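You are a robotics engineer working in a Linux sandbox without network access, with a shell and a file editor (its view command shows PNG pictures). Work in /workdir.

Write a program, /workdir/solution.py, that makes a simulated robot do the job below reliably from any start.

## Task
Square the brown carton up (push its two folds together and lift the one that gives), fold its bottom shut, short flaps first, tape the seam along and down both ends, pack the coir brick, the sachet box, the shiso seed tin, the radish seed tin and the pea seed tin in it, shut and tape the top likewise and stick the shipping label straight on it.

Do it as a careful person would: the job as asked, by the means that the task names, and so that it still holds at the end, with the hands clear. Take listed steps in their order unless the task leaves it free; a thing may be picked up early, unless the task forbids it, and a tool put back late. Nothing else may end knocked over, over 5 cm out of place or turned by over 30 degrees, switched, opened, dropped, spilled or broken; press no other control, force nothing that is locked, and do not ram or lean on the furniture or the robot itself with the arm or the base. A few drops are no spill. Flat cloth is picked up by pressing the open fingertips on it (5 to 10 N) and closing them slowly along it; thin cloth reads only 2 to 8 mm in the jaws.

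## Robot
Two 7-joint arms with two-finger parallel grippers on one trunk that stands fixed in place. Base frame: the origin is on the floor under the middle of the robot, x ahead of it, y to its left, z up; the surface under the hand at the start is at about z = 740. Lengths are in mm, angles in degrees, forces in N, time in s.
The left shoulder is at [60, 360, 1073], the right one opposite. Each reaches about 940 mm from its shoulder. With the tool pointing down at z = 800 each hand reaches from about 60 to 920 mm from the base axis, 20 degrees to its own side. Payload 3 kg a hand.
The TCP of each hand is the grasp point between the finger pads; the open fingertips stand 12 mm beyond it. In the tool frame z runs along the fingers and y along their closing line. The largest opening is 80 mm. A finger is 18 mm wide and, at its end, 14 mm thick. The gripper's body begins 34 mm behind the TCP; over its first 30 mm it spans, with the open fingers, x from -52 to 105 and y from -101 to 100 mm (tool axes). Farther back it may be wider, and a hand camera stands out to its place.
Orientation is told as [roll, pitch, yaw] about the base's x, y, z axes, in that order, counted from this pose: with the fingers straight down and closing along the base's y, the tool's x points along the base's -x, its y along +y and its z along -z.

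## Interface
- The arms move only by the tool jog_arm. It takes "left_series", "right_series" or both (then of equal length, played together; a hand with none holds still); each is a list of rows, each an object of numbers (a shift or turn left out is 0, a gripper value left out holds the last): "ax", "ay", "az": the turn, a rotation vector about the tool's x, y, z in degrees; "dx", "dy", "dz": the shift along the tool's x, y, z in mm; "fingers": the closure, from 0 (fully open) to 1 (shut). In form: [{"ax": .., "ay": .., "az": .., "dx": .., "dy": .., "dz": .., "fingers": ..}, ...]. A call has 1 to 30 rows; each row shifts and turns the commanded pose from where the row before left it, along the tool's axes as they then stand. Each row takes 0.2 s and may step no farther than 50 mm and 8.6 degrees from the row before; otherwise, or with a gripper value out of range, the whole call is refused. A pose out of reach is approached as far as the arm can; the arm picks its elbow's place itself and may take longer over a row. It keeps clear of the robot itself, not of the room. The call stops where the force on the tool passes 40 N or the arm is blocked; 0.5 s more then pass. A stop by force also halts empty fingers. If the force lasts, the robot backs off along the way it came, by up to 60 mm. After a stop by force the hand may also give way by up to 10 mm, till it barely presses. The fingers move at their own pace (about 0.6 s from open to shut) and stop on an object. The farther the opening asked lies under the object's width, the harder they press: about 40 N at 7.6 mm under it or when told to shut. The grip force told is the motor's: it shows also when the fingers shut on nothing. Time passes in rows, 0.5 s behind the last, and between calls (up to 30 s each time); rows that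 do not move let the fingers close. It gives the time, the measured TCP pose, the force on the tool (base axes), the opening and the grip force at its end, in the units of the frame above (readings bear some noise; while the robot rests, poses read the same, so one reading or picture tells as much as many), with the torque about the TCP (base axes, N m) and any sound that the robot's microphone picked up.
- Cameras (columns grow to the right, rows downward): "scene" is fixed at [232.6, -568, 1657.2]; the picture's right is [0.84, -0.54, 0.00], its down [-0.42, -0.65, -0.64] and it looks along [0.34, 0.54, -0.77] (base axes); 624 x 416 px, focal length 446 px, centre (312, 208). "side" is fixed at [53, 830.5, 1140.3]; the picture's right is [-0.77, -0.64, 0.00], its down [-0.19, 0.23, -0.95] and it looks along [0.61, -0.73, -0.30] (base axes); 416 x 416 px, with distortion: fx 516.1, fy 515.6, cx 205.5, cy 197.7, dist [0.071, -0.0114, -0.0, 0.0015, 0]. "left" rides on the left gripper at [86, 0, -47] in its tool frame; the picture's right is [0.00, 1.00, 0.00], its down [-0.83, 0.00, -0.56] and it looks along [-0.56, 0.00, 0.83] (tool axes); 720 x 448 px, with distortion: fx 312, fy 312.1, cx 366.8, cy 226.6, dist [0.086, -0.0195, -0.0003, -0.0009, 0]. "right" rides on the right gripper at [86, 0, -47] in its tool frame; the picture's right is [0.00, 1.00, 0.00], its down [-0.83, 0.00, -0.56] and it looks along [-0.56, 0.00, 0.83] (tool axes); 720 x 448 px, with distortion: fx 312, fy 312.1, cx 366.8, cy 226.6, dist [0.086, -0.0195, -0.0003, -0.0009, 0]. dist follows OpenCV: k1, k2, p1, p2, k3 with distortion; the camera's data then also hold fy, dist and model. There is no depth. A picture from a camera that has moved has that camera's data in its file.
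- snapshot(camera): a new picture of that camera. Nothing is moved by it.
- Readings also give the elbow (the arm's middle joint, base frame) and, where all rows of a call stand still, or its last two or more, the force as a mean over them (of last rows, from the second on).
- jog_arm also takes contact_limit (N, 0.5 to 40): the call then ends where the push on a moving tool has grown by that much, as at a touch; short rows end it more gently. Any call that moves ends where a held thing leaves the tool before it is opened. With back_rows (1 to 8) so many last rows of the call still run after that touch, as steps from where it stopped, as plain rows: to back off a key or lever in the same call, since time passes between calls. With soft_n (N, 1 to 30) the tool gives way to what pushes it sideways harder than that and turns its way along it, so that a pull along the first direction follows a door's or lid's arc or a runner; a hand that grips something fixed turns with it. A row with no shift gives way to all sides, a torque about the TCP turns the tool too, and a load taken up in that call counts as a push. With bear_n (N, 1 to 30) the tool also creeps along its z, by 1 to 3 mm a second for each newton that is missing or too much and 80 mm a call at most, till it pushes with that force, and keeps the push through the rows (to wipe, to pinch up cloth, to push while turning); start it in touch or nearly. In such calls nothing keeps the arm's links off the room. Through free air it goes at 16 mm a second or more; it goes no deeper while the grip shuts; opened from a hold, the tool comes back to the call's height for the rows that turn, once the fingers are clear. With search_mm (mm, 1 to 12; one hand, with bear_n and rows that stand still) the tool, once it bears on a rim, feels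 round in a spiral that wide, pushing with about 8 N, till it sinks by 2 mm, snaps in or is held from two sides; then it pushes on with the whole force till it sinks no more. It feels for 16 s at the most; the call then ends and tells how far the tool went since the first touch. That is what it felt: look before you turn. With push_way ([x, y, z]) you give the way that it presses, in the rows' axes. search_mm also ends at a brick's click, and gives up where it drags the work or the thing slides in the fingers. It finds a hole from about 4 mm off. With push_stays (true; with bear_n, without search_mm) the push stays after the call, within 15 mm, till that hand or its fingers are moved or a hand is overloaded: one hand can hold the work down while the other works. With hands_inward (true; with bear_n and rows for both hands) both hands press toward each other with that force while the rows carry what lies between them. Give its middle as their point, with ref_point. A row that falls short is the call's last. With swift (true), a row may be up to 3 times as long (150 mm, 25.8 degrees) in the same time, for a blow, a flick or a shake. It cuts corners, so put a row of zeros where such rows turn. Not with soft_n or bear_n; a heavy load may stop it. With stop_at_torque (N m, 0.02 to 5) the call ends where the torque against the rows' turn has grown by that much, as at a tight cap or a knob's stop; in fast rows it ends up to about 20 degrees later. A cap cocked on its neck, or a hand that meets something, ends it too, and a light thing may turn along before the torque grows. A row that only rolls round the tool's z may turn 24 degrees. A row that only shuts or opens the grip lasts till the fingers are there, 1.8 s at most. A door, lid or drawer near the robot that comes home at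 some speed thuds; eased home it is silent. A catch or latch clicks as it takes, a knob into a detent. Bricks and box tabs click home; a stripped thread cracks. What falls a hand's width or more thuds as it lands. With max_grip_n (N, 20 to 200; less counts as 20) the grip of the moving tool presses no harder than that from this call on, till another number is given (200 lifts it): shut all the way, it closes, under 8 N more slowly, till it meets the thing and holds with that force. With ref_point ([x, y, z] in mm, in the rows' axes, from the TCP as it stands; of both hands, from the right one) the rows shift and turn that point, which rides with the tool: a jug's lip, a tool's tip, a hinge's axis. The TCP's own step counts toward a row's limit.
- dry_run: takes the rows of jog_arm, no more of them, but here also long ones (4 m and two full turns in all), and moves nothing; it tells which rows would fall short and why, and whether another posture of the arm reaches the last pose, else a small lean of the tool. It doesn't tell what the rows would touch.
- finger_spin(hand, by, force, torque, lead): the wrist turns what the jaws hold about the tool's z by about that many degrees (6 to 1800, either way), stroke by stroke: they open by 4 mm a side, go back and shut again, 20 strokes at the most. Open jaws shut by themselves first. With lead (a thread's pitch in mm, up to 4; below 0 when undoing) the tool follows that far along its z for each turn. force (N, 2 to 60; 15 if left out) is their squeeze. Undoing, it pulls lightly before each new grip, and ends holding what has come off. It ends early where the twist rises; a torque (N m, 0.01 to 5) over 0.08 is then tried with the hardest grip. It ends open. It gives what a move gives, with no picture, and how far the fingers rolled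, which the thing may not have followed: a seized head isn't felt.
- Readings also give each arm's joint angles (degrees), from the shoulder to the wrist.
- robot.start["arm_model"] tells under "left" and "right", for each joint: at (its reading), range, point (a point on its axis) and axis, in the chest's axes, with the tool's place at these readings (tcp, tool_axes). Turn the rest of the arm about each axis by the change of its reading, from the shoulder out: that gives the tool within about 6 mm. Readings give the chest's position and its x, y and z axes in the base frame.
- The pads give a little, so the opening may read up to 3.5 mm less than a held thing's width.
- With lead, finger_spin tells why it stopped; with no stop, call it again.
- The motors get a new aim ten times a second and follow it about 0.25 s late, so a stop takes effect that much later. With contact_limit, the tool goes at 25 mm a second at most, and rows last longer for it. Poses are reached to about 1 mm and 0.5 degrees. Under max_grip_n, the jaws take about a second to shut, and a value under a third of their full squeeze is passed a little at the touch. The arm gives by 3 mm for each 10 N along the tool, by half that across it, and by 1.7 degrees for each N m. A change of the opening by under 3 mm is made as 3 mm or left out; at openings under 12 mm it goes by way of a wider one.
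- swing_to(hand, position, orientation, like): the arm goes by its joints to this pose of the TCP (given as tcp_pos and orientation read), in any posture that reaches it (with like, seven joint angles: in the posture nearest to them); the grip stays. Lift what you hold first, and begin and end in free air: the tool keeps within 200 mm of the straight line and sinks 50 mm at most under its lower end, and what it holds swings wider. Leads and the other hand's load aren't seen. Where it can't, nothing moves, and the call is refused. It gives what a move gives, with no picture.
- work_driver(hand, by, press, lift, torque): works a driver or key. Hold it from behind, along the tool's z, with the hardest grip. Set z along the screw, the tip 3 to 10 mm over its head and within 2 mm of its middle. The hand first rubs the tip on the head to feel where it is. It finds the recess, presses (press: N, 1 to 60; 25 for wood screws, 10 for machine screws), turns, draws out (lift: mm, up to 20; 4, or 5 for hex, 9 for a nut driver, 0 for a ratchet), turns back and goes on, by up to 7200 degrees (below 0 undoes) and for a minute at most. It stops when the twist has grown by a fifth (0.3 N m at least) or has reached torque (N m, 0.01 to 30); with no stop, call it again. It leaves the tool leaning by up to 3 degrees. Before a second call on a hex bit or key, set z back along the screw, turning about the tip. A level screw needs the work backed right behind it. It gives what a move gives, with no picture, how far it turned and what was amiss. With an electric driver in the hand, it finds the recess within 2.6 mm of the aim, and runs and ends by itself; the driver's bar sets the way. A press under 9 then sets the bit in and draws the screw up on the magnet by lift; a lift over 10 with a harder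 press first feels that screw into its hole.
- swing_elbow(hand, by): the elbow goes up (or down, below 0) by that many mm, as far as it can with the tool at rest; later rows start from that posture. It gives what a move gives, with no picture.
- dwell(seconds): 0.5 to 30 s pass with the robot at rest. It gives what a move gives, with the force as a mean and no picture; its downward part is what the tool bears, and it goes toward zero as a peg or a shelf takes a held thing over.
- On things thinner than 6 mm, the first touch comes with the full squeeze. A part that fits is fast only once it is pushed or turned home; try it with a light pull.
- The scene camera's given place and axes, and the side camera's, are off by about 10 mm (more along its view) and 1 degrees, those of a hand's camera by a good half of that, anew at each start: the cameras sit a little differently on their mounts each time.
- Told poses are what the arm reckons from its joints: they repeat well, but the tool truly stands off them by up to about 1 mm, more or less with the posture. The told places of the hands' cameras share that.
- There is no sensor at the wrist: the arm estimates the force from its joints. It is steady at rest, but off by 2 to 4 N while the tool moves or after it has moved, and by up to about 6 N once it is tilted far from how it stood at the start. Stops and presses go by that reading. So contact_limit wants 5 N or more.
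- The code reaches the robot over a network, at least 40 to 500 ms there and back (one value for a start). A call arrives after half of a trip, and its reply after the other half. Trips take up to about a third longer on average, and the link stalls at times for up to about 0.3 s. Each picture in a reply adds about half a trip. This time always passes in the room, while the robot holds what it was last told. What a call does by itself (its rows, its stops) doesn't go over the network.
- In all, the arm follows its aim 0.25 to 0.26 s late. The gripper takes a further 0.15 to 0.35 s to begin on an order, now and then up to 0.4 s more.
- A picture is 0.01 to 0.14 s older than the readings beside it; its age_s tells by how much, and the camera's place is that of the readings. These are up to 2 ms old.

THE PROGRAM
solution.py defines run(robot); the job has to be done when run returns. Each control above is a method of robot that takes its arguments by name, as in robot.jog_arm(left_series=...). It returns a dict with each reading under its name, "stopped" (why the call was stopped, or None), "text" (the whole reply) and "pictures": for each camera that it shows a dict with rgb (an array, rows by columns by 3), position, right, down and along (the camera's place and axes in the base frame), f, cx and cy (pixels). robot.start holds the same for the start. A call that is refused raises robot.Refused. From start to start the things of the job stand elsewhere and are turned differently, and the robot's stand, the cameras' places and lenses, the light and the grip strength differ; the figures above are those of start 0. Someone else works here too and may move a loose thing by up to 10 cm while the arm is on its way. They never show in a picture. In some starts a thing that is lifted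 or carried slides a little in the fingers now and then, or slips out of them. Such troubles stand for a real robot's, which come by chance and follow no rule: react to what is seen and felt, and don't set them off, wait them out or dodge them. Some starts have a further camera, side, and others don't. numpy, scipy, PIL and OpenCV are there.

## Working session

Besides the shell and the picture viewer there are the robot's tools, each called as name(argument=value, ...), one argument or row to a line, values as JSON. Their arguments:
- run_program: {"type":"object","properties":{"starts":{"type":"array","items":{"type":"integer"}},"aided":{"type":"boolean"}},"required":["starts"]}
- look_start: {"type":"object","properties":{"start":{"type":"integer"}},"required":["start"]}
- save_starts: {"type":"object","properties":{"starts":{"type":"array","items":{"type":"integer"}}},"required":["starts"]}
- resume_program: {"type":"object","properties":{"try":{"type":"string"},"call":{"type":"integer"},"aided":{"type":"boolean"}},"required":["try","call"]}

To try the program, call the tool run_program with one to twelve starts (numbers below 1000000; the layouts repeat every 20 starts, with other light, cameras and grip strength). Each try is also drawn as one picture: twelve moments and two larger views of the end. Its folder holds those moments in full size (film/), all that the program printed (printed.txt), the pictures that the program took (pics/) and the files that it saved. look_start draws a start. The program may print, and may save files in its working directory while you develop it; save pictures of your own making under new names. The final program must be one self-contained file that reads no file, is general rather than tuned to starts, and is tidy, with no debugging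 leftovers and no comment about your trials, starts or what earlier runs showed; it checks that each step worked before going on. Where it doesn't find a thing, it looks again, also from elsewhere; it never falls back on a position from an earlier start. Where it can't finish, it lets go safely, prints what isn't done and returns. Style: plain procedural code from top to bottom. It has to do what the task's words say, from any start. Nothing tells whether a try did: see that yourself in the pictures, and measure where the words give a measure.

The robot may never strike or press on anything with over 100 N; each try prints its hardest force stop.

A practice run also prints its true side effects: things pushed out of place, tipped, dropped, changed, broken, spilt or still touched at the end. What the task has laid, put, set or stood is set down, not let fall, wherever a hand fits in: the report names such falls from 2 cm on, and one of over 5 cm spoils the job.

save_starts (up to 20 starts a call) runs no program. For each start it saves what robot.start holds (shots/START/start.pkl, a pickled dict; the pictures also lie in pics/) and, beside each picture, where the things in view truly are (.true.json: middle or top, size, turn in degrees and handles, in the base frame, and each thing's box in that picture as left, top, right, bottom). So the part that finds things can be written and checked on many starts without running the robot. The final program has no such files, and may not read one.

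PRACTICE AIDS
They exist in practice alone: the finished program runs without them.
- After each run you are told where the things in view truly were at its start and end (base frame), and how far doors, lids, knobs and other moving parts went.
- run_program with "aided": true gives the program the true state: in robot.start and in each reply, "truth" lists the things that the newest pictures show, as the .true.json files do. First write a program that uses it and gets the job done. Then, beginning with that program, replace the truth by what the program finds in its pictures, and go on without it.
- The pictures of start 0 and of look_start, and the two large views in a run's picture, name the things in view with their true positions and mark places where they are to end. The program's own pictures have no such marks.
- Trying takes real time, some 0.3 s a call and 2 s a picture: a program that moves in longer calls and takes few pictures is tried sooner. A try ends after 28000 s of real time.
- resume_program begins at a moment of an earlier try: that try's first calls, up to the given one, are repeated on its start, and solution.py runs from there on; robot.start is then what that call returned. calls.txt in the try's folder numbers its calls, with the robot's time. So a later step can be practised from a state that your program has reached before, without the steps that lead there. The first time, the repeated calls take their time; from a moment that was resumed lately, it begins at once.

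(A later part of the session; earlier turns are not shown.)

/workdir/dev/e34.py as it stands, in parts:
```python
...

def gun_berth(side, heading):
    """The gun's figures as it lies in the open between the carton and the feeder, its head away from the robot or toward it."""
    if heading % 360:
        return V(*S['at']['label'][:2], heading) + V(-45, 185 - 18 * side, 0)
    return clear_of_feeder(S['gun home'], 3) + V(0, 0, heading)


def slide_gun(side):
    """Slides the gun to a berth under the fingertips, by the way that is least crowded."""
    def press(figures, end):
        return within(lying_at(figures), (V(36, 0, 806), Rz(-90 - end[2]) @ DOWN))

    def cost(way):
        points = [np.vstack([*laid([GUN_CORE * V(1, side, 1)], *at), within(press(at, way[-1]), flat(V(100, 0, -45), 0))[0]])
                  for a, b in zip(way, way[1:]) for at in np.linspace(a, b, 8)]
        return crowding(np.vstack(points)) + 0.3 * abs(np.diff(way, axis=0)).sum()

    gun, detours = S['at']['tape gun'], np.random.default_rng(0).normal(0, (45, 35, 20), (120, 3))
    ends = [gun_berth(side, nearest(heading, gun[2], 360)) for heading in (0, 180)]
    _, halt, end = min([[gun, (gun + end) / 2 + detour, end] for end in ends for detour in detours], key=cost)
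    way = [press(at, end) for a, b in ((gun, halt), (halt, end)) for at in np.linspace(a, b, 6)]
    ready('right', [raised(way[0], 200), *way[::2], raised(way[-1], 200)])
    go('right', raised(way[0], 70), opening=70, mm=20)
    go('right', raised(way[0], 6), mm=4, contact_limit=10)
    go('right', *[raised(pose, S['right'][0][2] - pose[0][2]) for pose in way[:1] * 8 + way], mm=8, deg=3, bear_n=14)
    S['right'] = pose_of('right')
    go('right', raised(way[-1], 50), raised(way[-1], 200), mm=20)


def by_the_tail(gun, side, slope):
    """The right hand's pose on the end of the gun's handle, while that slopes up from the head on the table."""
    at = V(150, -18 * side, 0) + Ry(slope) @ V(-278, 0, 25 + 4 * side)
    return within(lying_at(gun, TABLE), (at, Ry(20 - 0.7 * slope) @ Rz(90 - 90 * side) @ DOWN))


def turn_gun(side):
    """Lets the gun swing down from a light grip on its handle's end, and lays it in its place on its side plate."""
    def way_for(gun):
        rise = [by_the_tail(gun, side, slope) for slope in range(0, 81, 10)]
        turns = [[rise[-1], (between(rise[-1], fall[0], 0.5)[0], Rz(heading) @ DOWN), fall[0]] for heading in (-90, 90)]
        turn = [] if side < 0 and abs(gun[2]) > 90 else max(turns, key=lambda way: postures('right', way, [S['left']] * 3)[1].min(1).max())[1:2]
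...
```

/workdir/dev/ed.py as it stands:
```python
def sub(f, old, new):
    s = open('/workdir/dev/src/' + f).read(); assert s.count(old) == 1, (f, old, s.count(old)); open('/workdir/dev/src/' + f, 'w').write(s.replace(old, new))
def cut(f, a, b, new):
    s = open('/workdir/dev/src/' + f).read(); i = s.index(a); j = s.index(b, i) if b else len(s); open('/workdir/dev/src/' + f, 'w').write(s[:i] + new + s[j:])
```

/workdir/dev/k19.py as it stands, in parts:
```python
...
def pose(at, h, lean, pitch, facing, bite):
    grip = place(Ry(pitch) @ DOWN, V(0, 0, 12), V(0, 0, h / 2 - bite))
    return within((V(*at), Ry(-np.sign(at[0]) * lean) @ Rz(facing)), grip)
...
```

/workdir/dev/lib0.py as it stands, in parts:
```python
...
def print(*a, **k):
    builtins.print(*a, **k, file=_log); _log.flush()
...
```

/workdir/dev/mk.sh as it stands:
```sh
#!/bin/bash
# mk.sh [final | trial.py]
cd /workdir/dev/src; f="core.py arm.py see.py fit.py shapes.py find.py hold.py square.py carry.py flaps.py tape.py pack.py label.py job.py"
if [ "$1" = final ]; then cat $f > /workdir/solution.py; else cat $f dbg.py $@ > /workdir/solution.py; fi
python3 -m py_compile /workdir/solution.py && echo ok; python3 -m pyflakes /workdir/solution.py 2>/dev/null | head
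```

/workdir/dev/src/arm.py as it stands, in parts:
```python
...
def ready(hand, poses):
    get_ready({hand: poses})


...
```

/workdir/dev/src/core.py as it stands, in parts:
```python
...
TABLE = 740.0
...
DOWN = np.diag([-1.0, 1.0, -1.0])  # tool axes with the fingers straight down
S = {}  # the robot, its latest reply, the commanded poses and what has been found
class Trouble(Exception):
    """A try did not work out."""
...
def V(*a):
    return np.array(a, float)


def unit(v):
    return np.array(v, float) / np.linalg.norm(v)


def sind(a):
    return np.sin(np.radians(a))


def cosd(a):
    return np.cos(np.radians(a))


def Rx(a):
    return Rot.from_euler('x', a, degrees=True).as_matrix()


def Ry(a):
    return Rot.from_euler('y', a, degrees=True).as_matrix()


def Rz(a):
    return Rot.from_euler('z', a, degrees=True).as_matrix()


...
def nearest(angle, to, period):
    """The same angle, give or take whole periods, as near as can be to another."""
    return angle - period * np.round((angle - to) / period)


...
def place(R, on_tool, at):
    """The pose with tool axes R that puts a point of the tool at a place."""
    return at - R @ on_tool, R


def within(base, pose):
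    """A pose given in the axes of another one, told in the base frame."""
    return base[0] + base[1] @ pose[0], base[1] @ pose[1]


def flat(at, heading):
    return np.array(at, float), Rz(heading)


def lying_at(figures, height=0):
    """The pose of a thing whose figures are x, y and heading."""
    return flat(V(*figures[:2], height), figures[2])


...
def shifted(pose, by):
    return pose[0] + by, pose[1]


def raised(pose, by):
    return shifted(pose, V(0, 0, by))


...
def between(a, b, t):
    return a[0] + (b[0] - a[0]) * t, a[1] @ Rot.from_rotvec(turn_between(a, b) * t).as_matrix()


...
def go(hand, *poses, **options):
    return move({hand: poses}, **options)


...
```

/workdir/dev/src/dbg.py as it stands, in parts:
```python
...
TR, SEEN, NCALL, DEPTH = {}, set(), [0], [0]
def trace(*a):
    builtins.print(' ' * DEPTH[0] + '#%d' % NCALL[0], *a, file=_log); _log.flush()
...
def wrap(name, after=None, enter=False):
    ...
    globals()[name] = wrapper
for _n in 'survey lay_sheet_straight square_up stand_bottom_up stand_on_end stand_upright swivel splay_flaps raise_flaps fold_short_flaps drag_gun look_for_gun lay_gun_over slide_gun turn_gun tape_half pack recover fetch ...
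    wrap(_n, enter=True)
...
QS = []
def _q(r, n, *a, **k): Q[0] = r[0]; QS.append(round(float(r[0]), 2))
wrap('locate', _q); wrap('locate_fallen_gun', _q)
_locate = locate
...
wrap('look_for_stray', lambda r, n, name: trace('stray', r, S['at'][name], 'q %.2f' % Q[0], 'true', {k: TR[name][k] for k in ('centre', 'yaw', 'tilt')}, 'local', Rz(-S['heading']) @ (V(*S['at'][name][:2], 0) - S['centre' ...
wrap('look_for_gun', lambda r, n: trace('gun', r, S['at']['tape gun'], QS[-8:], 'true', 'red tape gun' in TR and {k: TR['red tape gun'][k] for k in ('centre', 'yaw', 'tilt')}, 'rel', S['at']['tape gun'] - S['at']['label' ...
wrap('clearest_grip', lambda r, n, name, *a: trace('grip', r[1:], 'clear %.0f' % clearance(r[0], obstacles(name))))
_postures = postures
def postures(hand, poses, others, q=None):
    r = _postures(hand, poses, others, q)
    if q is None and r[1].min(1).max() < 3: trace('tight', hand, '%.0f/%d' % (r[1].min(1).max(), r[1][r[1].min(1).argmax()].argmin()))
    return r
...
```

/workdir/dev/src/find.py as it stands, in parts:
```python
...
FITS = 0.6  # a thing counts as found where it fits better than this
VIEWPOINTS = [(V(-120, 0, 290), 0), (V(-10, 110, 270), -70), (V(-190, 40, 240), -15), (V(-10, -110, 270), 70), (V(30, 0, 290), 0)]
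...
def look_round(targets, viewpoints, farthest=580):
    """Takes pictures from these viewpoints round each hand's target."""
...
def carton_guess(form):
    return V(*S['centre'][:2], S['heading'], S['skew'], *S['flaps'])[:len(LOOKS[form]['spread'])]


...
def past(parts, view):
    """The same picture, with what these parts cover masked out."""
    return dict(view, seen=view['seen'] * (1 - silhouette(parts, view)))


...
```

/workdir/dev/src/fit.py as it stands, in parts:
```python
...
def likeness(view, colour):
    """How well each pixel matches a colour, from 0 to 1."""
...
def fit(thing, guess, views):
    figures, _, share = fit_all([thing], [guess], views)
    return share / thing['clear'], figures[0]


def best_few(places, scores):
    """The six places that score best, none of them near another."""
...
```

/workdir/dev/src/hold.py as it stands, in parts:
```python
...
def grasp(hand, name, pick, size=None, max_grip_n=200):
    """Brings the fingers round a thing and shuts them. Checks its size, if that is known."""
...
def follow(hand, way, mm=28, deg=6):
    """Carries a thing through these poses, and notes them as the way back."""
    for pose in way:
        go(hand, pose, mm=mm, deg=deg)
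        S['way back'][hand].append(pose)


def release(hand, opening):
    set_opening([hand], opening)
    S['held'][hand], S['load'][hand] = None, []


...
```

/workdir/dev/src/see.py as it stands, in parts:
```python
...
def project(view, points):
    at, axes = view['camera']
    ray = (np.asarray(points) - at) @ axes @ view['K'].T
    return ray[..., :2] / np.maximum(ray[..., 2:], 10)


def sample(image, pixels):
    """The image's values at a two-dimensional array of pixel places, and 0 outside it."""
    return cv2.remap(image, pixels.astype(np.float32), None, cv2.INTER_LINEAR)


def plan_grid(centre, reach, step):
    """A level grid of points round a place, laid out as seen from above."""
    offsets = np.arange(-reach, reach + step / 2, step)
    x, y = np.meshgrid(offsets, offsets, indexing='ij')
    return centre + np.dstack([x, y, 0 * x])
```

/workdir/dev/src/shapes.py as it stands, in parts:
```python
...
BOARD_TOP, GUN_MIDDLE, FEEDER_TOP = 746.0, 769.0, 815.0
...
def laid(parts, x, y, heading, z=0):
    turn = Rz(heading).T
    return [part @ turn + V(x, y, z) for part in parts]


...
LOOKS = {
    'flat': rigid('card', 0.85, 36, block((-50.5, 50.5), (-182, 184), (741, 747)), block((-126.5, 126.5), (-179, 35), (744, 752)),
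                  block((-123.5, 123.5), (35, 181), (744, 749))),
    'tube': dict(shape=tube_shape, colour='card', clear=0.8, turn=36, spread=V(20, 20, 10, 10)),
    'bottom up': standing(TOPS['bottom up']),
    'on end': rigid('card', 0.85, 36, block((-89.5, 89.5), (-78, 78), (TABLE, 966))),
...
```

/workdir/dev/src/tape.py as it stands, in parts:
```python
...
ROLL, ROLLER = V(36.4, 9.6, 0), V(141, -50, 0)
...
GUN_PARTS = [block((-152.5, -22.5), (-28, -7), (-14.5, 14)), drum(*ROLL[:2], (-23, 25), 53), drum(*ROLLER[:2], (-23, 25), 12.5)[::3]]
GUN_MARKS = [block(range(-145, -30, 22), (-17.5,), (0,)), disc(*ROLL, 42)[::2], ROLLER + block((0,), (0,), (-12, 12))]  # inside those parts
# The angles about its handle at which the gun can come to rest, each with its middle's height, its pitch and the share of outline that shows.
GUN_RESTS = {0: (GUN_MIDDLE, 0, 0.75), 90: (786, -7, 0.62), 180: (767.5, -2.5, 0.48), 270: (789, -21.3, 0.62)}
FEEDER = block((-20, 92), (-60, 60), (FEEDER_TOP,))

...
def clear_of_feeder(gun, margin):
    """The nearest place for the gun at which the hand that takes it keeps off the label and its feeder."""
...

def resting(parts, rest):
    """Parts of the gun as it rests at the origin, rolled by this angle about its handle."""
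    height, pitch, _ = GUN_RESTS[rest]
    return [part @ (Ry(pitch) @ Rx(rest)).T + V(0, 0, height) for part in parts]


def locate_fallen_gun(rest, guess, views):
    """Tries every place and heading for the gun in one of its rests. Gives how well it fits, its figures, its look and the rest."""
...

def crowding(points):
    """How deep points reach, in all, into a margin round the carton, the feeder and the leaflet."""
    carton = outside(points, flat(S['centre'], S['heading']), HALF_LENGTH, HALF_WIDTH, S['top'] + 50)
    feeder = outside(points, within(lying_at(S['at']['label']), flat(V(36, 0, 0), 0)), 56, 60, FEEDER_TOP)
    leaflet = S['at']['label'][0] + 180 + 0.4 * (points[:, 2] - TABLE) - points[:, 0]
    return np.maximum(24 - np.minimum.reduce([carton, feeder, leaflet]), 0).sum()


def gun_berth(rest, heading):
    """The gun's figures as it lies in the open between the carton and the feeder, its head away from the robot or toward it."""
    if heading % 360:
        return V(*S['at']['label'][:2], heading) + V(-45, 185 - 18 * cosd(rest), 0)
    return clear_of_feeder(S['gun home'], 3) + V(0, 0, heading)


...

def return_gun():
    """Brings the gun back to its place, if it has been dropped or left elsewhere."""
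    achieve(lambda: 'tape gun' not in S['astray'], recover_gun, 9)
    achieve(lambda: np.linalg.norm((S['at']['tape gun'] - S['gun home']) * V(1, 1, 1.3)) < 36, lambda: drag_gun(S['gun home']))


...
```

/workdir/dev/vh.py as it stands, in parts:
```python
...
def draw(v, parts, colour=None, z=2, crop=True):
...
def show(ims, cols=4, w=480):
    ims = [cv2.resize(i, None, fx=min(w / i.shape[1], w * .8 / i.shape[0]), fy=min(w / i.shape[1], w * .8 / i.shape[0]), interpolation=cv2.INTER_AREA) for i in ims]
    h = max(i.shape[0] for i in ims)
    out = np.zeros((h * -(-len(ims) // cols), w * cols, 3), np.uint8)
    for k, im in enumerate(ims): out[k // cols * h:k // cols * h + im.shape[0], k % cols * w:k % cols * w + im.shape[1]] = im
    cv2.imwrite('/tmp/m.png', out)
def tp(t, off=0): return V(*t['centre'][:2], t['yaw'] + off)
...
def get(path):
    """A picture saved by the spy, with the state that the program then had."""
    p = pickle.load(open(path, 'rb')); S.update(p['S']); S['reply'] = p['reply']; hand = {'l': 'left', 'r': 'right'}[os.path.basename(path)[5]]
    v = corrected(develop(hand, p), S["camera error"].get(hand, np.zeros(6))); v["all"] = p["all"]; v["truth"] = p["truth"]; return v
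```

```bash
cd /workdir; cat > /tmp/g3.py <<'E'
exec(open('/workdir/dev/vh.py').read())
fs=sorted(glob.glob('/workdir/runs/'+sys.argv[1]+'r_look_round*'))
views=[get(f) for f in fs]; t=views[-1]['all']['red tape gun']; print(t)
middle=V(*S['at']['label'][:2],0)+V(0,180,0)
hiding = LOOKS[S['form']]['shape'](*carton_guess(S['form'])) + laid([FEEDER], *S['at']['label'])
views=[past(hiding,v) for v in views]; res=[]
for rest in GUN_RESTS:
    q,f,look,_=locate_fallen_gun(rest,middle,views); print(rest,q,f, fit(look,tp(t),views)); res.append((q,f,look))
q,f,L=max(res,key=lambda r:r[0])
ims=[draw(v,L['shape'](*f),'red to orange',crop=False) for v in views][-6:]
show(ims,3,660)
E
python3 /tmp/g3.py '130_start411/p05[56]?'
```

```text
{'name': 'red tape gun', 'centre': [741.0, -313.0, 785.0], 'size': [307.0, 125.0, 58.0], 'yaw': -109.0, 'tilt': 149, 'foot_top_z': [698.0, 873.0], 'handles': [[786.0, -230.0, 773.0]]}
0 0.20160366552119127 [ 869.6 -329.2  -60.9] (np.float64(0.16416732438831885), array([ 742.3, -313.3, -121.5]))
90 0.17337914360246864 [ 779.9 -256.7 -114.7] (np.float64(0.15493405371047195), array([ 736.1, -323.7, -121.3]))
180 0.3975964306275187 [ 748.2 -315.8 -103.2] (np.float64(0.3588860178007465), array([ 747.5, -315.4, -103.7]))
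270 0.21321652355534929 [ 734.5 -300.2 -121.8] (np.float64(0.18224084490873607), array([ 737.8, -320.5, -115.6]))
```

View /tmp/m.png

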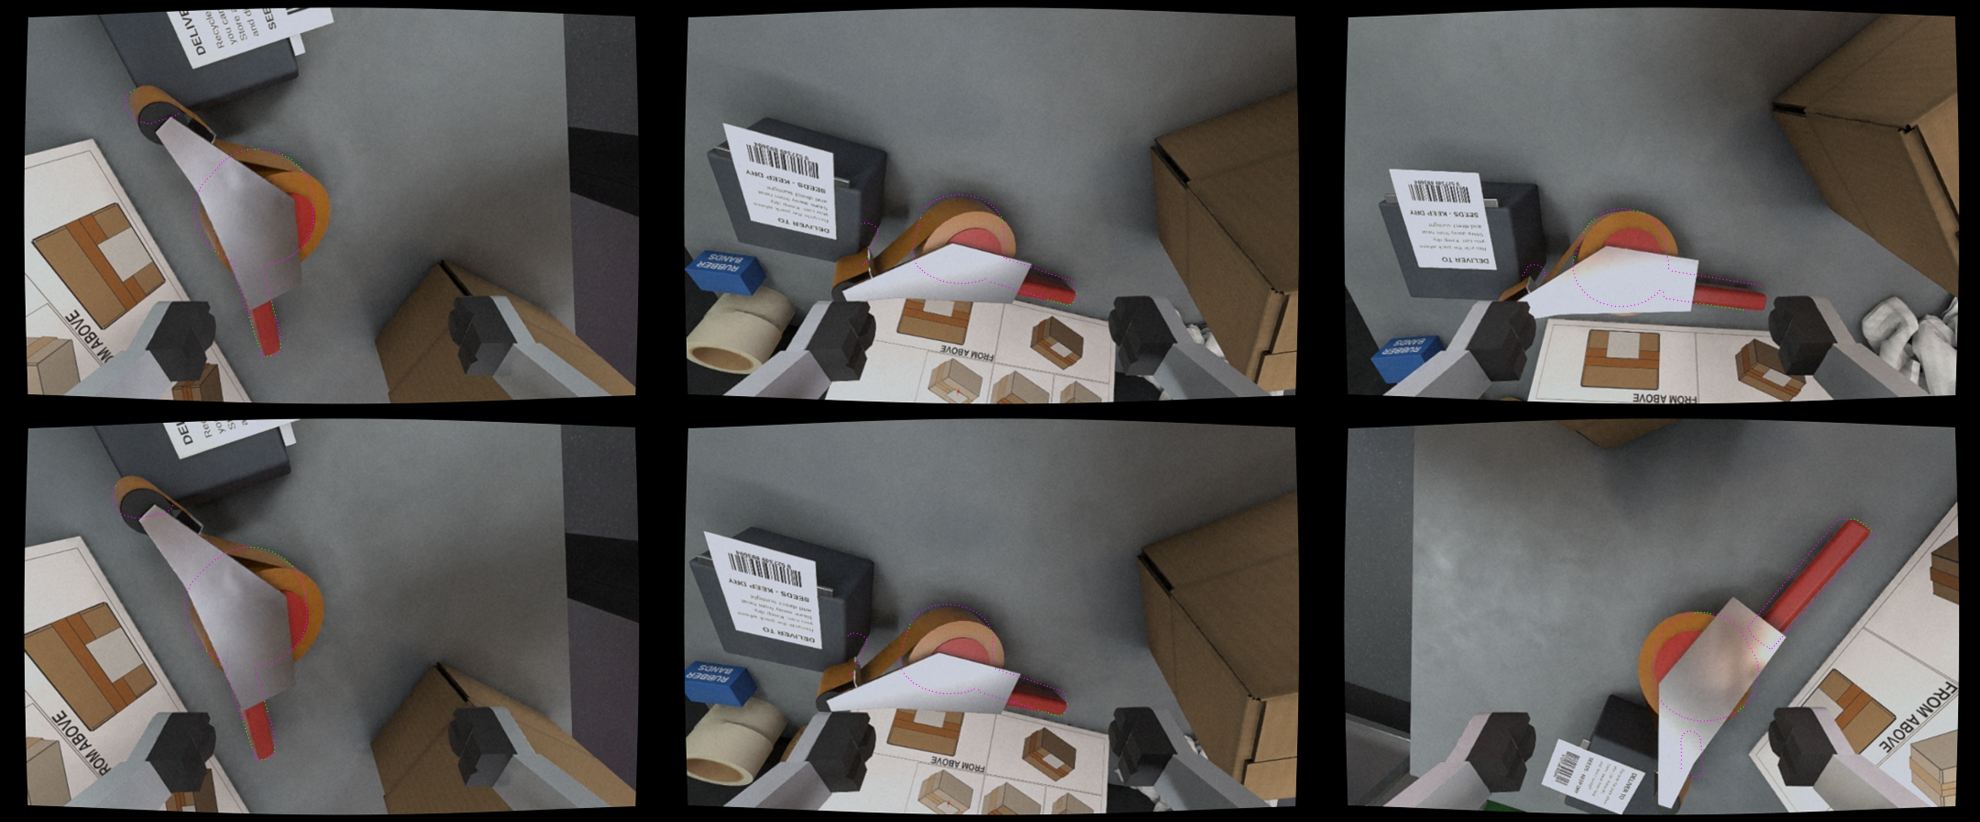

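```bash
cd /workdir/dev; cat > e38.py <<'E'
from ed import *
cut('tape.py', "def resting(", "def crowding(", '''def fallen(parts, x, y, heading, z, pitch, roll):
    """Parts of the gun where it has come to rest."""
    return laid([part @ (Ry(pitch) @ Rx(roll)).T for part in parts], x, y, heading, z)


def likely_falls(rest, guess, views):
    """The few places and headings at which the gun, in one of its rests, falls on its colours."""
    def score(heading):
        marks = zip(fallen(GUN_MARKS, 0, 0, heading, *rest), ('red', 'red to orange', 'red to orange'), (2, 2, 1))
        return sum(weight * sample(likeness(view, colour) * view['seen'], project(view, grid[:, None] + points)).mean(1)
                   for points, colour, weight in marks for view in views)

    grid, headings = plan_grid(guess, 240, 8).reshape(-1, 3), range(-180, 180, 8)
    places = np.vstack([grid + V(0, 0, heading) for heading in headings])
    return [V(*at, *rest) for at in best_few(places, np.concatenate([score(heading) for heading in headings]))]


def look_for_gun():
    """Looks over the table's right side for the gun, and then from round where it seems to be. Gives its six figures."""
    look = dict(shape=lambda *figures: fallen(GUN_PARTS, *figures), colour='red to orange', clear=0.55, spread=V(20, 20, 10, 10, 8, 20))
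    hiding = LOOKS[S['form']]['shape'](*carton_guess(S['form'])) + laid([FEEDER], *S['at']['label'])
    middle = gun = V(*S['at']['label'][:2], 0) + V(0, 180, 0)
    views = []
    for viewpoints in VIEWPOINTS[:3], VIEWPOINTS[:4]:
        views += [past(hiding, view) for view in look_round({'right': gun}, viewpoints, min(middle[0] + 60, 660))['right']]
        starts = [start for rest in GUN_RESTS for start in likely_falls(rest, middle, views)]
        quality, gun = max((fit(look, fit(look, start, views)[1], views) for start in starts), key=lambda found: found[0])
    if quality < FITS:
        raise Trouble('the gun has fallen out of sight')
    return V(*gun[:2], nearest(gun[2], 0, 360), *gun[3:])


def lay_gun_over(gun):
    """Takes the gun by its roll where it stands on edge, and lets it down on its side in the open."""
    grip = place(Ry(-15) @ DOWN, V(0, 0, 28), fallen([ROLL], 0, 0, 0, *gun[3:])[0])
    berth, edge = lying_at(V(*S['at']['label'][:2], 15) + V(-60, 270, 0)), V(0, -25, TABLE)
    pick, put = within(lying_at(gun), grip), within(berth, within(place(Rx(38), edge, edge), grip))
    way = [raised(pick, 160), raised(put, 170), raised(put, 20)]
    ready('right', [way[0], pick, *way, put])
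    go('right', raised(pick, 45), opening=80, mm=20)
    grasp('right', 'tape gun', pick, 52)
    follow('right', way)
    go('right', raised(put, -4), mm=3, contact_limit=10)
    release('right', 80)
    go('right', shifted(put, -60 * put[1][:, 2]), mm=6)
    go('right', raised(S['right'], 130))


''')
cut('tape.py', "def gun_berth(", "def return_gun(", '''def gun_berth(side, heading):
    """The gun's figures as it lies between the carton and the feeder, with its side plate below (1) or on top (-1)."""
    if heading % 360:
        return V(*S['at']['label'][:2], heading) + V(-45, 185 - 18 * side, 0)
    return clear_of_feeder(S['gun home'], 3) + V(0, 0, heading)


def slide_gun(gun, side):
    """Slides the gun to a berth under the fingertips, by the way that is least crowded."""
    def press(figures, end):
        return within(lying_at(figures), (V(36, 0, gun[3] + 37), Rz(-90 - end[2]) @ DOWN))

    def cost(way):
        points = [np.vstack([*fallen(GUN_MARKS, *at, *gun[3:]), within(press(at, way[-1]), flat(V(100, 0, -45), 0))[0]])
                  for a, b in zip(way, way[1:]) for at in np.linspace(a, b, 8)]
        return crowding(np.vstack(points)) + 0.3 * abs(np.diff(way, axis=0)).sum()

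    ends = [gun_berth(side, nearest(heading, gun[2], 360)) for heading in (0, 180)]
    detours = np.random.default_rng(0).normal(0, (45, 35, 20), (120, 3))
    start, halt, end = min([[gun[:3], (gun[:3] + end) / 2 + detour, end] for end in ends for detour in detours], key=cost)
    way = [press(at, end) for at in np.vstack([np.linspace(start, halt, 6), np.linspace(halt, end, 6)])]
    ready('right', [raised(way[0], 200), *way[::2], raised(way[-1], 200)])
    go('right', raised(way[0], 50), opening=70, mm=20)
    if not go('right', raised(way[0], -12), mm=3, contact_limit=10):
        raise Trouble('the fingertips did not meet the gun')
    go('right', *[raised(pose, S['right'][0][2] - 5 - pose[0][2]) for pose in way], mm=8, deg=3)
    go('right', raised(way[-1], 50), raised(way[-1], 200), mm=20)


def by_the_tail(gun, side, slope):
    """The right hand's pose on the end of the gun's handle, while that slopes up from the head on the table."""
    at = V(150, -18 * side, 0) + Ry(slope) @ V(-278, 0, 25 + 4 * side)
    return within(lying_at(gun, TABLE), (at, Ry(20 - 0.7 * slope) @ Rz(90 - 90 * side) @ DOWN))


def turn_gun(gun, side):
    """Lets the gun swing down from a light grip on its handle's end, and lays it in its place on its side plate."""
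    home = gun_berth(1, 0)
    rise = [by_the_tail(gun, side, slope) for slope in range(0, 81, 10)]
    fall = [raised(by_the_tail(home, 1, 62), 45)] + [by_the_tail(home, 1, slope) for slope in np.linspace(62, 0, 8)]
    if side > 0 or abs(gun[2]) < 90:
        turns = [[rise[-1], (between(rise[-1], fall[0], 0.5)[0], Rz(heading) @ DOWN), fall[0]] for heading in (-90, 90)]
        rise.append(max(turns, key=lambda way: postures('right', way, [S['left']] * 3)[1].min(1).max())[1])
    ready('right', [raised(rise[0], 200), *rise, *fall])
    go('right', raised(rise[0], 45), opening=44, mm=20)
    grasp('right', 'tape gun', rise[0], 22, max_grip_n=20)
    follow('right', rise[1:] + fall, mm=12, deg=4)
    release('right', 44)
    go('right', raised(fall[-1], 50), raised(fall[-1], 170), max_grip_n=200)


def recover_gun():
    """Does the next thing needed to get the fallen gun back on its side plate, near its place."""
    gun = look_for_gun()
    side = np.sign(cosd(gun[5]))
    if abs(sind(gun[5])) > 0.8:
        lay_gun_over(gun)
    elif (abs(gun[:4] - V(*gun_berth(side, nearest(0, gun[2], 180)), GUN_MIDDLE)) > V(30, 16, 15, 6)).any():
        slide_gun(gun, side)
    elif side < 0 or abs(gun[2]) > 90:
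        turn_gun(gun, side)
    else:
        S['at']['tape gun'] = gun[:3]
        S['astray'].remove('tape gun')


''')
cut('tape.py', "# The angles about its handle", "FEEDER = ", '''GUN_RESTS = [(GUN_MIDDLE, 0, 0), (786, -7, 90), (767.5, -2.5, 180), (789, -21.3, 270)]  # its middle's height, its pitch and its roll
''')
cut('dbg.py', "wrap('look_for_gun'", "wrap('clearest_grip'", '''_fit = fit
def fit(*a):
    r = _fit(*a); QS.append(round(float(r[0]), 2)); return r
wrap('look_for_gun', lambda r, n: trace('gun', r, sorted(QS[-48:][1::2])[::-1][:24:3], 'true', 'red tape gun' in TR and [TR['red tape gun'][k] for k in ('centre', 'yaw', 'tilt')]))
''')
sub('dbg.py', "; wrap('locate_fallen_gun', _q)", "")
E
python3 e38.py; cat > /tmp/g4.py <<'E'
exec(open('/workdir/dev/vh.py').read())
from multiprocessing import Pool
R='/workdir/runs/'
sets=[sorted(glob.glob(R+p+'r_look_round*')) for p in ('126_start411/p032[2468]','126_start411/p034[3579]','126_start411/p04[01][0468]','122_start411/p03[45][02468]','122_start406/p03[67][13579]','130_start411/p05[56]?','129_start411/p07[678]?','129_start411/p07[45]?','130_start411/p03[23]?','127_start411/p03[23]?')]
def one(fs):
    views=[get(f) for f in fs]; t=views[-1]['all']['red tape gun']; t0=time.time()
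    look = dict(shape=lambda *figures: fallen(GUN_PARTS, *figures), colour='red to orange', clear=0.55, spread=V(20, 20, 10, 10, 8, 20))
    middle=V(*S['at']['label'][:2],0)+V(0,180,0)
    hiding = LOOKS[S['form']]['shape'](*carton_guess(S['form'])) + laid([FEEDER], *S['at']['label'])
    views=[past(hiding,v) for v in views]
    starts = [start for rest in GUN_RESTS for start in likely_falls(rest, middle, views)]
    res=sorted((fit(look, fit(look, start, views)[1], views) for start in starts), key=lambda found: -found[0])
    o=next(r for r in res if np.linalg.norm((r[1]-res[0][1]+180)%360-180)>25)
    return '%s n=%d true %s %s %s\n   %.2f %s  next %.2f %s  %.0fs'%(fs[0][14:32],len(fs),t['centre'],t['yaw'],t['tilt'],*res[0],*o,time.time()-t0)
with Pool(2) as p:
    for o in p.map(one,sets): print(o)
E
python3 /tmp/g4.py
```

```text
126_start411/p0322 n=4 true [735.0, -276.0, 789.0] 130.0 90
   1.19 [ 733.3 -274.7  130.3  790.1  -21.6  271.2]  next 0.75 [ 731.2 -274.8  131.1  782.7   -3.4   91. ]  5s
126_start411/p0343 n=4 true [708.0, -171.0, 789.0] 121.0 90
   1.11 [ 706.6 -170.6  121.8  788.6  -22.2  271.9]  next 0.85 [ 705.8 -168.8  123.   779.    -3.9   92.9]  5s
126_start411/p0404 n=5 true [576.0, -264.0, 789.0] 14.0 90
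   0.91 [ 574.8 -265.    13.9  790.6  -22.   269.9]  next 0.44 [ 575.3 -255.5   19.   780.    -3.7   97.8]  7s
122_start411/p0346 n=5 true [756.0, -384.0, 767.0] 121.0 176
   0.99 [ 754.9 -382.3  120.8  768.6   -2.1  176.1]  next 0.73 [ 780.7 -336.5 -180.1  770.     1.5   -2.3]  6s
122_start406/p0369 n=5 true [747.0, -311.0, 768.0] 149.0 178
   0.63 [ 744.4 -310.   148.1  771.3    5.1  174.1]  next 0.55 [ 746.5 -257.4 -152.3  771.2    7.2    1.1]  6s
130_start411/p0550 n=7 true [741.0, -313.0, 785.0] -109.0 149
   0.98 [ 739.3 -311.6 -109.7  785.3  -13.6  209.9]  next 0.52 [ 734.1 -309.9 -125.2  779.9   -3.1   31.5]  8s
129_start411/p0771 n=6 true [622.0, -303.0, 767.0] -178.0 176
   0.97 [ 620.4 -302.5 -178.   768.    -4.4  179.1]  next 0.64 [ 795.5 -296.     2.1  755.1    4.1    3.1]  8s
129_start411/p0744 n=6 true [687.0, -323.0, 767.0] -156.0 176
   0.82 [ 685.  -321.6 -155.7  767.1   -4.3  178.8]  next 0.49 [ 684.8 -322.7 -155.9  769.6   -0.4  136.6]  8s
130_start411/p0320 n=7 true [522.0, -381.0, 769.0] -100.0 0
   1.34 [ 521.7 -380.4  -99.6  769.4   -0.9    0.8]  next 0.76 [ 521.8 -380.8  -99.6  774.7    2.4   46. ]  9s
127_start411/p0322 n=6 true [758.0, -313.0, 789.0] 115.0 90
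   1.24 [ 756.8 -311.7  115.3  789.6  -21.6  270.6]  next 0.71 [ 754.9 -311.2  116.1  781.8   -4.    90.5]  7s
```

```bash
cd /workdir/dev; sed -i 's/^FROM, DROPS.*/FROM, DROPS = ("122_start411", 278), [2.5, 2.7, 2.3, 2.5, 2.85]/' src/t1.py; ./mk.sh t1.py
```

```text
ok
```

resume_program(
  try="122_start411",
  call=278,
  aided=true,
)

```text
start 411: the program ran to its end; ended at 1015 s after 275 calls; force stops 0; side effects: none; picture: runs/131_start411/film.png
truly, at the start (base frame, mm): brown carton middle [582.0, 53.0, 742.0], turned -95.0 degrees; coir brick middle [579.0, 254.0, 763.0], turned 98.0 degrees; brown carton inside top [538.0, 56.0, 818.0], turned -95.0 degrees; sachet box middle [719.0, 265.0, 761.0], turned 91.0 degrees; shiso seed tin middle [733.0, 361.0, 766.0], turned 87.0 degrees; radish seed tin middle [642.0, 353.0, 766.0], turned 97.0 degrees; pea seed tin middle [550.0, 346.0, 766.0], turned 107.0 degrees; shipping label middle [660.0, -506.0, 815.0], turned -94.0 degrees; picking board middle [645.0, 305.0, 743.0], turned 95.0 degrees; brown carton back bottom flap middle [481.0, -89.0, 751.0], turned to 0.0 degrees (shut 90.0, open 0.0); brown carton right bottom flap middle [482.0, -125.0, 744.0], turned to -0.0 degrees (shut 90.0, open 0.0); brown carton front bottom flap middle [494.0, 60.0, 742.0], turned to 0.0 degrees (shut 90.0, open 0.0); brown carton left wall middle [585.0, 88.0, 748.0], turned to 2.0 degrees (shut 90.0, open 0.0); brown carton left bottom flap middle [501.0, 95.0, 748.0], turned to 0.0 degrees (shut 90.0, open 0.0); brown carton back wall middle [570.0, -97.0, 751.0], turned to 178.0 degrees (shut 90.0, open 0.0); brown carton right wall middle [567.0, -132.0, 744.0], turned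 to 2.0 degrees (shut 90.0, open 0.0)
truly, at the end (base frame, mm): brown carton middle [493.0, -103.0, 866.0], turned -51.0 degrees; coir brick middle [579.0, 254.0, 763.0], turned 98.0 degrees; brown carton inside top [552.0, -54.0, 911.0], turned -51.0 degrees; sachet box middle [719.0, 265.0, 761.0], turned 91.0 degrees; shiso seed tin middle [733.0, 361.0, 766.0], turned 87.0 degrees; radish seed tin middle [642.0, 353.0, 766.0], turned 97.0 degrees; pea seed tin middle [550.0, 346.0, 766.0], turned 107.0 degrees; shipping label middle [660.0, -506.0, 815.0], turned -94.0 degrees; brown carton right bottom flap middle [601.0, -112.0, 913.0], turned to 90.0 degrees (shut 90.0, open 0.0); brown carton right wall middle [625.0, -142.0, 866.0], turned to 88.5 degrees (shut 90.0, open 0.0); brown carton left bottom flap middle [506.0, 1.0, 913.0], turned to 90.0 degrees (shut 90.0, open 0.0); brown carton front bottom flap middle [523.0, -79.0, 917.0], turned to 90.3 degrees (shut 90.0, open 0.0); brown carton left wall middle [483.0, 31.0, 866.0], turned to 88.5 degrees (shut 90.0, open 0.0); brown carton back bottom flap middle [585.0, -32.0, 917.0], turned to 90.2 degrees (shut 90.0, open 0.0); red tape gun middle [727.0, -335.0, 789.0], turned -128.0 degrees; brown carton back wall middle [614.0, -8.0, 866.0], turned to 91.5 degrees (shut 90.0, open 0.0)
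truly, parts that move: brown carton back bottom flap turns from 90 (shut) to 0 (open) degrees: 0 at the start, 0 to 90.2 on the way, 90.2 at the end; brown carton right bottom flap turns from 90 (shut) to 0 (open) degrees: -0 at the start, -0 to 90 on the way, 90 at the end; brown carton front bottom flap turns from 90 (shut) to 0 (open) degrees: 0 at the start, 0 to 90.3 on the way, 90.3 at the end; brown carton left wall turns from 90 (shut) to 0 (open) degrees: 2 at the start, 2 to 88.5 on the way, 88.5 at the end; brown carton left bottom flap turns from 90 (shut) to 0 (open) degrees: 0 at the start, 0 to 90 on the way, 90 at the end; brown carton back wall turns from 90 (shut) to 0 (open) degrees: 178 at the start, 91.5 to 178 on the way, 91.5 at the end; brown carton right wall turns from 90 (shut) to 0 (open) degrees: 2 at the start, 2 to 88.5 on the way, 88.5 at the end; brown carton right top flap turns from 90 (shut) to 0 (open) degrees: 0.1 at the start, 0.1 to 0.1 on the way, 0.1 at the end
```

```bash
cd /workdir; grep -v "close look red q\|found tape gun q 1\|look_for_gun t\|changed by as much\|carton bottom up\|thud" runs/131_start411/log.txt | cut -c1-250 | head -80
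```

```text
#278 DROP 2.5
#307 let_go t=534
#337 gun [ 725.4 -334.2 -128.1  788.   -15.1  216.1] [0.95, 0.34, 0.32, 0.28, 0.26, 0.23, 0.2, 0.18] true [[727.0, -335.0, 789.0], -128.0, 141]
#337 slide_gun -1.0 t=573
#364 gun [ 725.6 -334.7 -127.5  787.6  -14.7  214.4] [0.96, 0.35, 0.28, 0.26, 0.25, 0.22, 0.18, 0.16] true [[727.0, -335.0, 789.0], -128.0, 141]
#364 slide_gun -1.0 t=626
#390 gun [ 725.6 -334.5 -127.5  787.4  -14.6  214.3] [0.95, 0.35, 0.3, 0.26, 0.23, 0.22, 0.17, 0.15] true [[727.0, -335.0, 789.0], -128.0, 141]
#390 slide_gun -1.0 t=678
#416 gun [ 725.4 -334.3 -127.7  788.1  -14.8  215.6] [0.95, 0.37, 0.26, 0.25, 0.24, 0.21, 0.19, 0.16] true [[727.0, -335.0, 789.0], -128.0, 141]
#416 slide_gun -1.0 t=730
#442 gun [ 725.5 -334.5 -127.5  787.7  -14.6  214.5] [0.96, 0.34, 0.28, 0.26, 0.25, 0.25, 0.2, 0.14] true [[727.0, -335.0, 789.0], -128.0, 141]
#442 slide_gun -1.0 t=782
#468 gun [ 725.6 -334.5 -127.6  787.6  -14.7  214.7] [0.97, 0.34, 0.31, 0.26, 0.24, 0.21, 0.18, 0.15] true [[727.0, -335.0, 789.0], -128.0, 141]
#468 slide_gun -1.0 t=834
#494 gun [ 725.5 -334.4 -127.7  787.9  -14.8  215.2] [0.94, 0.35, 0.27, 0.25, 0.24, 0.22, 0.17, 0.16] true [[727.0, -335.0, 789.0], -128.0, 141]
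#494 slide_gun -1.0 t=889
#520 gun [ 725.7 -334.4 -127.6  787.4  -14.6  214.8] [0.95, 0.36, 0.28, 0.26, 0.25, 0.23, 0.19, 0.17] true [[727.0, -335.0, 789.0], -128.0, 141]
#520 slide_gun -1.0 t=940
#546 gun [ 725.6 -334.4 -127.8  787.5  -14.6  215.4] [0.95, 0.35, 0.26, 0.25, 0.24, 0.2, 0.19, 0.17] true [[727.0, -335.0, 789.0], -128.0, 141]
#546 slide_gun -1.0 t=990
#553 CRASH   File "solution.py", line 1947, in trial
    return_gun()
    ~~~~~~~~~~^^
  File "solution.py", line 1377, in return_gun
    achieve(lambda: 'tape gun' not in S['astray'], recover_gun, 9)
    ~~~~~~~^^^^^^^^^^^^^^^^^^^^^^^^^^^^^^^^^^^^^^^^^^^^^^^^^^^^^^^
  File "solution.py", line 911, in achieve
    raise Failure(trouble)
<run_path>.Failure: it did not work out in 9 tries

#553 END t=1015 cpu 113
```

```bash
cd /workdir/dev; cat > e39.py <<'E'
from ed import *
sub('tape.py', "def crowding(", '''def pull_off_prop(gun):
    """Hooks the fingertips behind the raised edge of the gun's roll, and draws it away from what it leans on."""
    rim = fallen(GUN_PARTS, *gun)[1]
    top = rim[np.argmax(rim[:, 2])]
    way = unit((rim[np.argmin(rim[:, 2])] - top) * V(1, 1, 0))
    first = (top - 45 * way, Rz(nearest(np.degrees(np.arctan2(way[1], way[0])), -30, 180)) @ DOWN)
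    last = shifted(first, 110 * way)
    ready('right', [raised(first, 150), first, last, raised(last, 150)])
    go('right', raised(first, 50), opening=0, mm=20)
    go('right', raised(first, -8), mm=4, contact_limit=10)
    go('right', raised(last, S['right'][0][2] - top[2]), mm=6)
    go('right', raised(last, 150), mm=20)


def crowding(''')
sub('tape.py', """    side = np.sign(cosd(gun[5]))
    if abs(sind(gun[5])) > 0.8:
        lay_gun_over(gun)
""", """    side, tilt = np.sign(cosd(gun[5])), abs(nearest(gun[5], 0, 180))
    if tilt > 60:
        lay_gun_over(gun)
    elif tilt > 18:
        pull_off_prop(gun)
""")
sub('tape.py', "(at, Ry(20 - 0.7 * slope) @ Rz(90 - 90 * side) @ DOWN)", "(at, Ry(np.interp(slope, (0, 80), (15 * side + 5, -36))) @ Rz(90 - 90 * side) @ DOWN)")
sub('dbg.py', "lay_gun_over slide_gun", "lay_gun_over pull_off_prop slide_gun")
E
python3 e39.py; ./mk.sh t1.py
```

```text
ok
```

resume_program(
  try="122_start411",
  call=278,
  aided=true,
)

```text
start 411: the program ran to its end; ended at 2253 s after 949 calls; force stops 2, the hardest at 40 N; side effects: kit gun was dropped, not set down; picture: runs/132_start411/film.png
truly, at the start (base frame, mm): brown carton middle [582.0, 53.0, 742.0], turned -95.0 degrees; coir brick middle [579.0, 254.0, 763.0], turned 98.0 degrees; brown carton inside top [538.0, 56.0, 818.0], turned -95.0 degrees; sachet box middle [719.0, 265.0, 761.0], turned 91.0 degrees; shiso seed tin middle [733.0, 361.0, 766.0], turned 87.0 degrees; radish seed tin middle [642.0, 353.0, 766.0], turned 97.0 degrees; pea seed tin middle [550.0, 346.0, 766.0], turned 107.0 degrees; shipping label middle [660.0, -506.0, 815.0], turned -94.0 degrees; picking board middle [645.0, 305.0, 743.0], turned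 95.0 degrees; brown carton back bottom flap middle [481.0, -89.0, 751.0], turned to 0.0 degrees (shut 90.0, open 0.0); brown carton right bottom flap middle [482.0, -125.0, 744.0], turned to -0.0 degrees (shut 90.0, open 0.0); brown carton front bottom flap middle [494.0, 60.0, 742.0], turned to 0.0 degrees (shut 90.0, open 0.0); brown carton left wall middle [585.0, 88.0, 748.0], turned to 2.0 degrees (shut 90.0, open 0.0); brown carton left bottom flap middle [501.0, 95.0, 748.0], turned to 0.0 degrees (shut 90.0, open 0.0); brown carton back wall middle [570.0, -97.0, 751.0], turned to 178.0 degrees (shut 90.0, open 0.0); brown carton right wall middle [567.0, -132.0, 744.0], turned to 2.0 degrees (shut 90.0, open 0.0)
truly, at the end (base frame, mm): brown carton middle [475.0, -87.0, 866.0], turned -52.0 degrees; coir brick middle [579.0, 254.0, 763.0], turned 98.0 degrees; brown carton inside top [535.0, -40.0, 911.0], turned -52.0 degrees; sachet box middle [719.0, 265.0, 761.0], turned 91.0 degrees; shiso seed tin middle [733.0, 361.0, 766.0], turned 87.0 degrees; radish seed tin middle [642.0, 353.0, 766.0], turned 97.0 degrees; pea seed tin middle [550.0, 346.0, 766.0], turned 107.0 degrees; shipping label middle [660.0, -506.0, 815.0], turned -94.0 degrees; brown carton right wall middle [606.0, -129.0, 866.0], turned to 88.5 degrees (shut 90.0, open 0.0); brown carton right bottom flap middle [583.0, -98.0, 913.0], turned to 89.9 degrees (shut 90.0, open 0.0); red tape gun middle [612.0, -326.0, 769.0], turned 3.0 degrees; brown carton left bottom flap middle [490.0, 16.0, 913.0], turned to 89.9 degrees (shut 90.0, open 0.0); brown carton right top flap middle [606.0, -129.0, 782.0], turned to 0.3 degrees (shut 90.0, open 0.0); brown carton left wall middle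 [467.0, 47.0, 866.0], turned to 88.5 degrees (shut 90.0, open 0.0); brown carton front bottom flap middle [505.0, -64.0, 917.0], turned to 90.2 degrees (shut 90.0, open 0.0); brown carton back bottom flap middle [568.0, -19.0, 917.0], turned to 90.1 degrees (shut 90.0, open 0.0)
truly, parts that move: brown carton back bottom flap turns from 90 (shut) to 0 (open) degrees: 0 at the start, 0 to 90.2 on the way, 90.1 at the end; brown carton right bottom flap turns from 90 (shut) to 0 (open) degrees: -0 at the start, -0 to 90 on the way, 89.9 at the end; brown carton front bottom flap turns from 90 (shut) to 0 (open) degrees: 0 at the start, 0 to 90.3 on the way, 90.2 at the end; brown carton left wall turns from 90 (shut) to 0 (open) degrees: 2 at the start, 2 to 88.5 on the way, 88.5 at the end; brown carton left bottom flap turns from 90 (shut) to 0 (open) degrees: 0 at the start, 0 to 90 on the way, 89.9 at the end; brown carton back wall turns from 90 (shut) to 0 (open) degrees: 178 at the start, 91.5 to 178 on the way, 91.5 at the end; brown carton right wall turns from 90 (shut) to 0 (open) degrees: 2 at the start, 2 to 88.5 on the way, 88.5 at the end; brown carton right top flap turns from 90 (shut) to 0 (open) degrees: 0.1 at the start, 0.1 to 0.3 on the way, 0.3 at the end
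```

```bash
cd /workdir; cat > dev/gl.sh <<'E'
grep -v "close look red q\|found tape gun q 1\|look_for_gun t\|changed by as much\|carton bottom up\|thud\|let_go" /workdir/runs/$1_start*/log.txt | sed -E 's/\[([0-9.]+, [0-9.]+), [0-9., ]+\] true/[\1] true/' | cut -c1-250 | head -${2:-80}; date
E
chmod +x dev/gl.sh; dev/gl.sh 132
```

```text
#278 DROP 2.5
#337 gun [ 746.5 -337.5 -129.9  788.5  -14.8  216.1] [0.96, 0.35] true [[748.0, -338.0, 789.0], -130.0, 141]
#337 pull_off_prop t=575
 #340 MOVED carton leaflet [946.0, -264.0, 873.0] -95.0 -> [960.0, -264.0, 873.0] -94.0 0
#364 gun [ 722.8 -304.6 -145.2  767.4   -3.8  178.7] [0.78, 0.45] true [[724.0, -306.0, 767.0], -145.0, 176]
#364 slide_gun -1.0 t=627
#393 gun [ 618.  -306.8 -178.3  768.1   -4.1  177.8] [0.94, 0.56] true [[619.0, -307.0, 767.0], -179.0, 176]
#393 turn_gun -1.0 t=688
#439 gun [ 612.  -323.6   13.3  769.5   -0.7    0.2] [1.37, 1.37] true [[613.0, -324.0, 769.0], 13.0, 0]
#439 DROP 2.7
#497 gun [ 753.8 -197.6 -158.1  769.4   -0.3    1.1] [1.27, 1.26] true [[755.0, -198.0, 769.0], -158.0, 0]
#497 slide_gun 1.0 t=865
 #498 tight right -12/6
 #509 ['right hand out of reach, approached as far as the arm can: row 15 (row 15: joint 7 at its end (1 is at the shoulder); short by 7.0 mm and 3.0 degrees)']
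 #509 TROUBLE a hand fell short of its aim [('slide_gun', 1348), ('go', 189), ('move', 179)] L [ 534.   175.3 1075. ] [ 0.9 -1.6 -0.7] R [ 681.5 -312.2  806.2] [ 3.4 -0.6  9. ]
#539 gun [ 646.  -282.8  -84.6  769.1   -1.     1.1] [1.29, 1.29] true [[647.0, -284.0, 769.0], -84.0, 0]
#539 slide_gun 1.0 t=948
#568 gun [ 622.3 -322.8 -104.   769.9   -0.9    0.7] [1.3, 1.3] true [[623.0, -323.0, 769.0], -104.0, 0]
#568 slide_gun 1.0 t=1011
#595 gun [ 615.7 -315.8 -144.2  770.2   -0.7    1.6] [1.36, 1.36] true [[617.0, -316.0, 769.0], -144.0, 0]
#595 slide_gun 1.0 t=1070
#621 gun [ 614.5 -313.2 -151.   770.2   -0.9    1.3] [1.39, 1.38] true [[616.0, -313.0, 769.0], -151.0, 0]
#621 slide_gun 1.0 t=1122
#647 gun [ 615.2 -315.8 -155.7  770.2   -1.     0.8] [1.39, 1.38] true [[616.0, -316.0, 769.0], -156.0, 0]
#647 slide_gun 1.0 t=1176
#673 gun [ 617.  -320.1 -161.3  770.2   -1.     0.5] [1.35, 1.35] true [[618.0, -320.0, 769.0], -162.0, 0]
#673 slide_gun 1.0 t=1232
#699 gun [ 618.4 -324.7 -165.4  770.4   -1.1   -0.3] [1.33, 1.32] true [[620.0, -325.0, 769.0], -166.0, 0]
#699 turn_gun 1.0 t=1287
#752 gun [ 604.3 -324.7   12.9  769.4   -0.8    0.3] [1.36, 1.35] true [[606.0, -325.0, 769.0], 13.0, 0]
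#752 DROP 2.3
#787 MOVED red tape gun [564.0, -299.0, 785.0] -143.0 -> [529.0, -257.0, 767.0] -153.0 176
#811 gun [ 527.7 -255.9 -152.5  766.5   -4.   178.2] [0.94, 0.94] true [[529.0, -257.0, 767.0], -153.0, 176]
#811 slide_gun -1.0 t=1489
 #818 ['stopped in row 13 (right hand): the force on the tool passed its limit at 40 N (the readings are from after the stop); the commanded pose is now the measured on']
 #818 TROUBLE stopped in row 13 (right hand): the force on the tool passed its limit at 40 N (the readings are from after the stop); the commanded pose is now the measured one [('slide_gun', 1348), ('go', 189), ('move', 182)] L [ 516.9  189.  1075. ]
#840 gun [ 582.9 -284.3 -156.2  767.6   -4.2  178.6] [0.91, 0.9] true [[584.0, -285.0, 767.0], -156.0, 176]
#840 slide_gun -1.0 t=1546
 #846 ['stopped in row 3 (right hand): the force on the tool passed its limit at 40 N (the readings are from after the stop); the commanded pose is now the measured one']
 #846 TROUBLE stopped in row 3 (right hand): the force on the tool passed its limit at 40 N (the readings are from after the stop); the commanded pose is now the measured one [('slide_gun', 1348), ('go', 189), ('move', 182)] L [ 516.5  189.1 1074.6] 
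#868 gun [ 587.9 -283.2 -153.7  767.6   -4.1  178.6] [0.89, 0.89] true [[590.0, -284.0, 767.0], -154.0, 176]
#868 slide_gun -1.0 t=1598
#894 gun [ 618.  -302.9 -177.9  767.6   -4.2  178. ] [0.94, 0.56] true [[619.0, -304.0, 767.0], -178.0, 176]
#894 turn_gun -1.0 t=1651
#940 gun [ 611.6 -322.7   12.7  769.4   -0.7    0.6] [1.38, 1.38] true [[613.0, -323.0, 769.0], 13.0, 0]
#940 DROP 2.5
#999 gun [ 740.9 -325.6 -141.6  784.8  -12.8  208.5] [0.9, 0.58] true [[743.0, -327.0, 785.0], -142.0, 149]
#999 pull_off_prop t=1829
#1028 gun [ 730.4 -314.3 -154.1  767.3   -3.9  178.1] [0.84, 0.5] true [[732.0, -316.0, 767.0], -154.0, 176]
#1028 slide_gun -1.0 t=1886
#1056 gun [ 619.3 -303.2 -179.3  767.8   -4.1  177.5] [0.92, 0.59] true [[621.0, -304.0, 767.0], -180.0, 176]
#1056 turn_gun -1.0 t=1944
#1102 gun [ 613.1 -322.5   12.8  769.8   -0.7    0.3] [1.39, 1.39] true [[614.0, -323.0, 769.0], 13.0, 0]
#1102 DROP 2.85
#1160 gun [ 712.6 -305.7  130.2  790.1  -21.6  270.9] [1.37, 1.37] true [[714.0, -307.0, 789.0], 130.0, 90]
#1160 lay_gun_over t=2122
#1200 gun [ 617.8 -340.7   -8.2  769.6   -0.7    0.4] [1.37, 1.37] true [[619.0, -341.0, 769.0], -8.0, 0]
#1200 slide_gun 1.0 t=2198
#1227 gun [ 611.  -325.5    3.4  769.6   -0.6    0.4] [1.38, 0.83] true [[612.0, -326.0, 769.0], 3.0, 0]
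#1227 END t=2252 cpu 334
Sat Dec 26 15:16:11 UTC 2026
```

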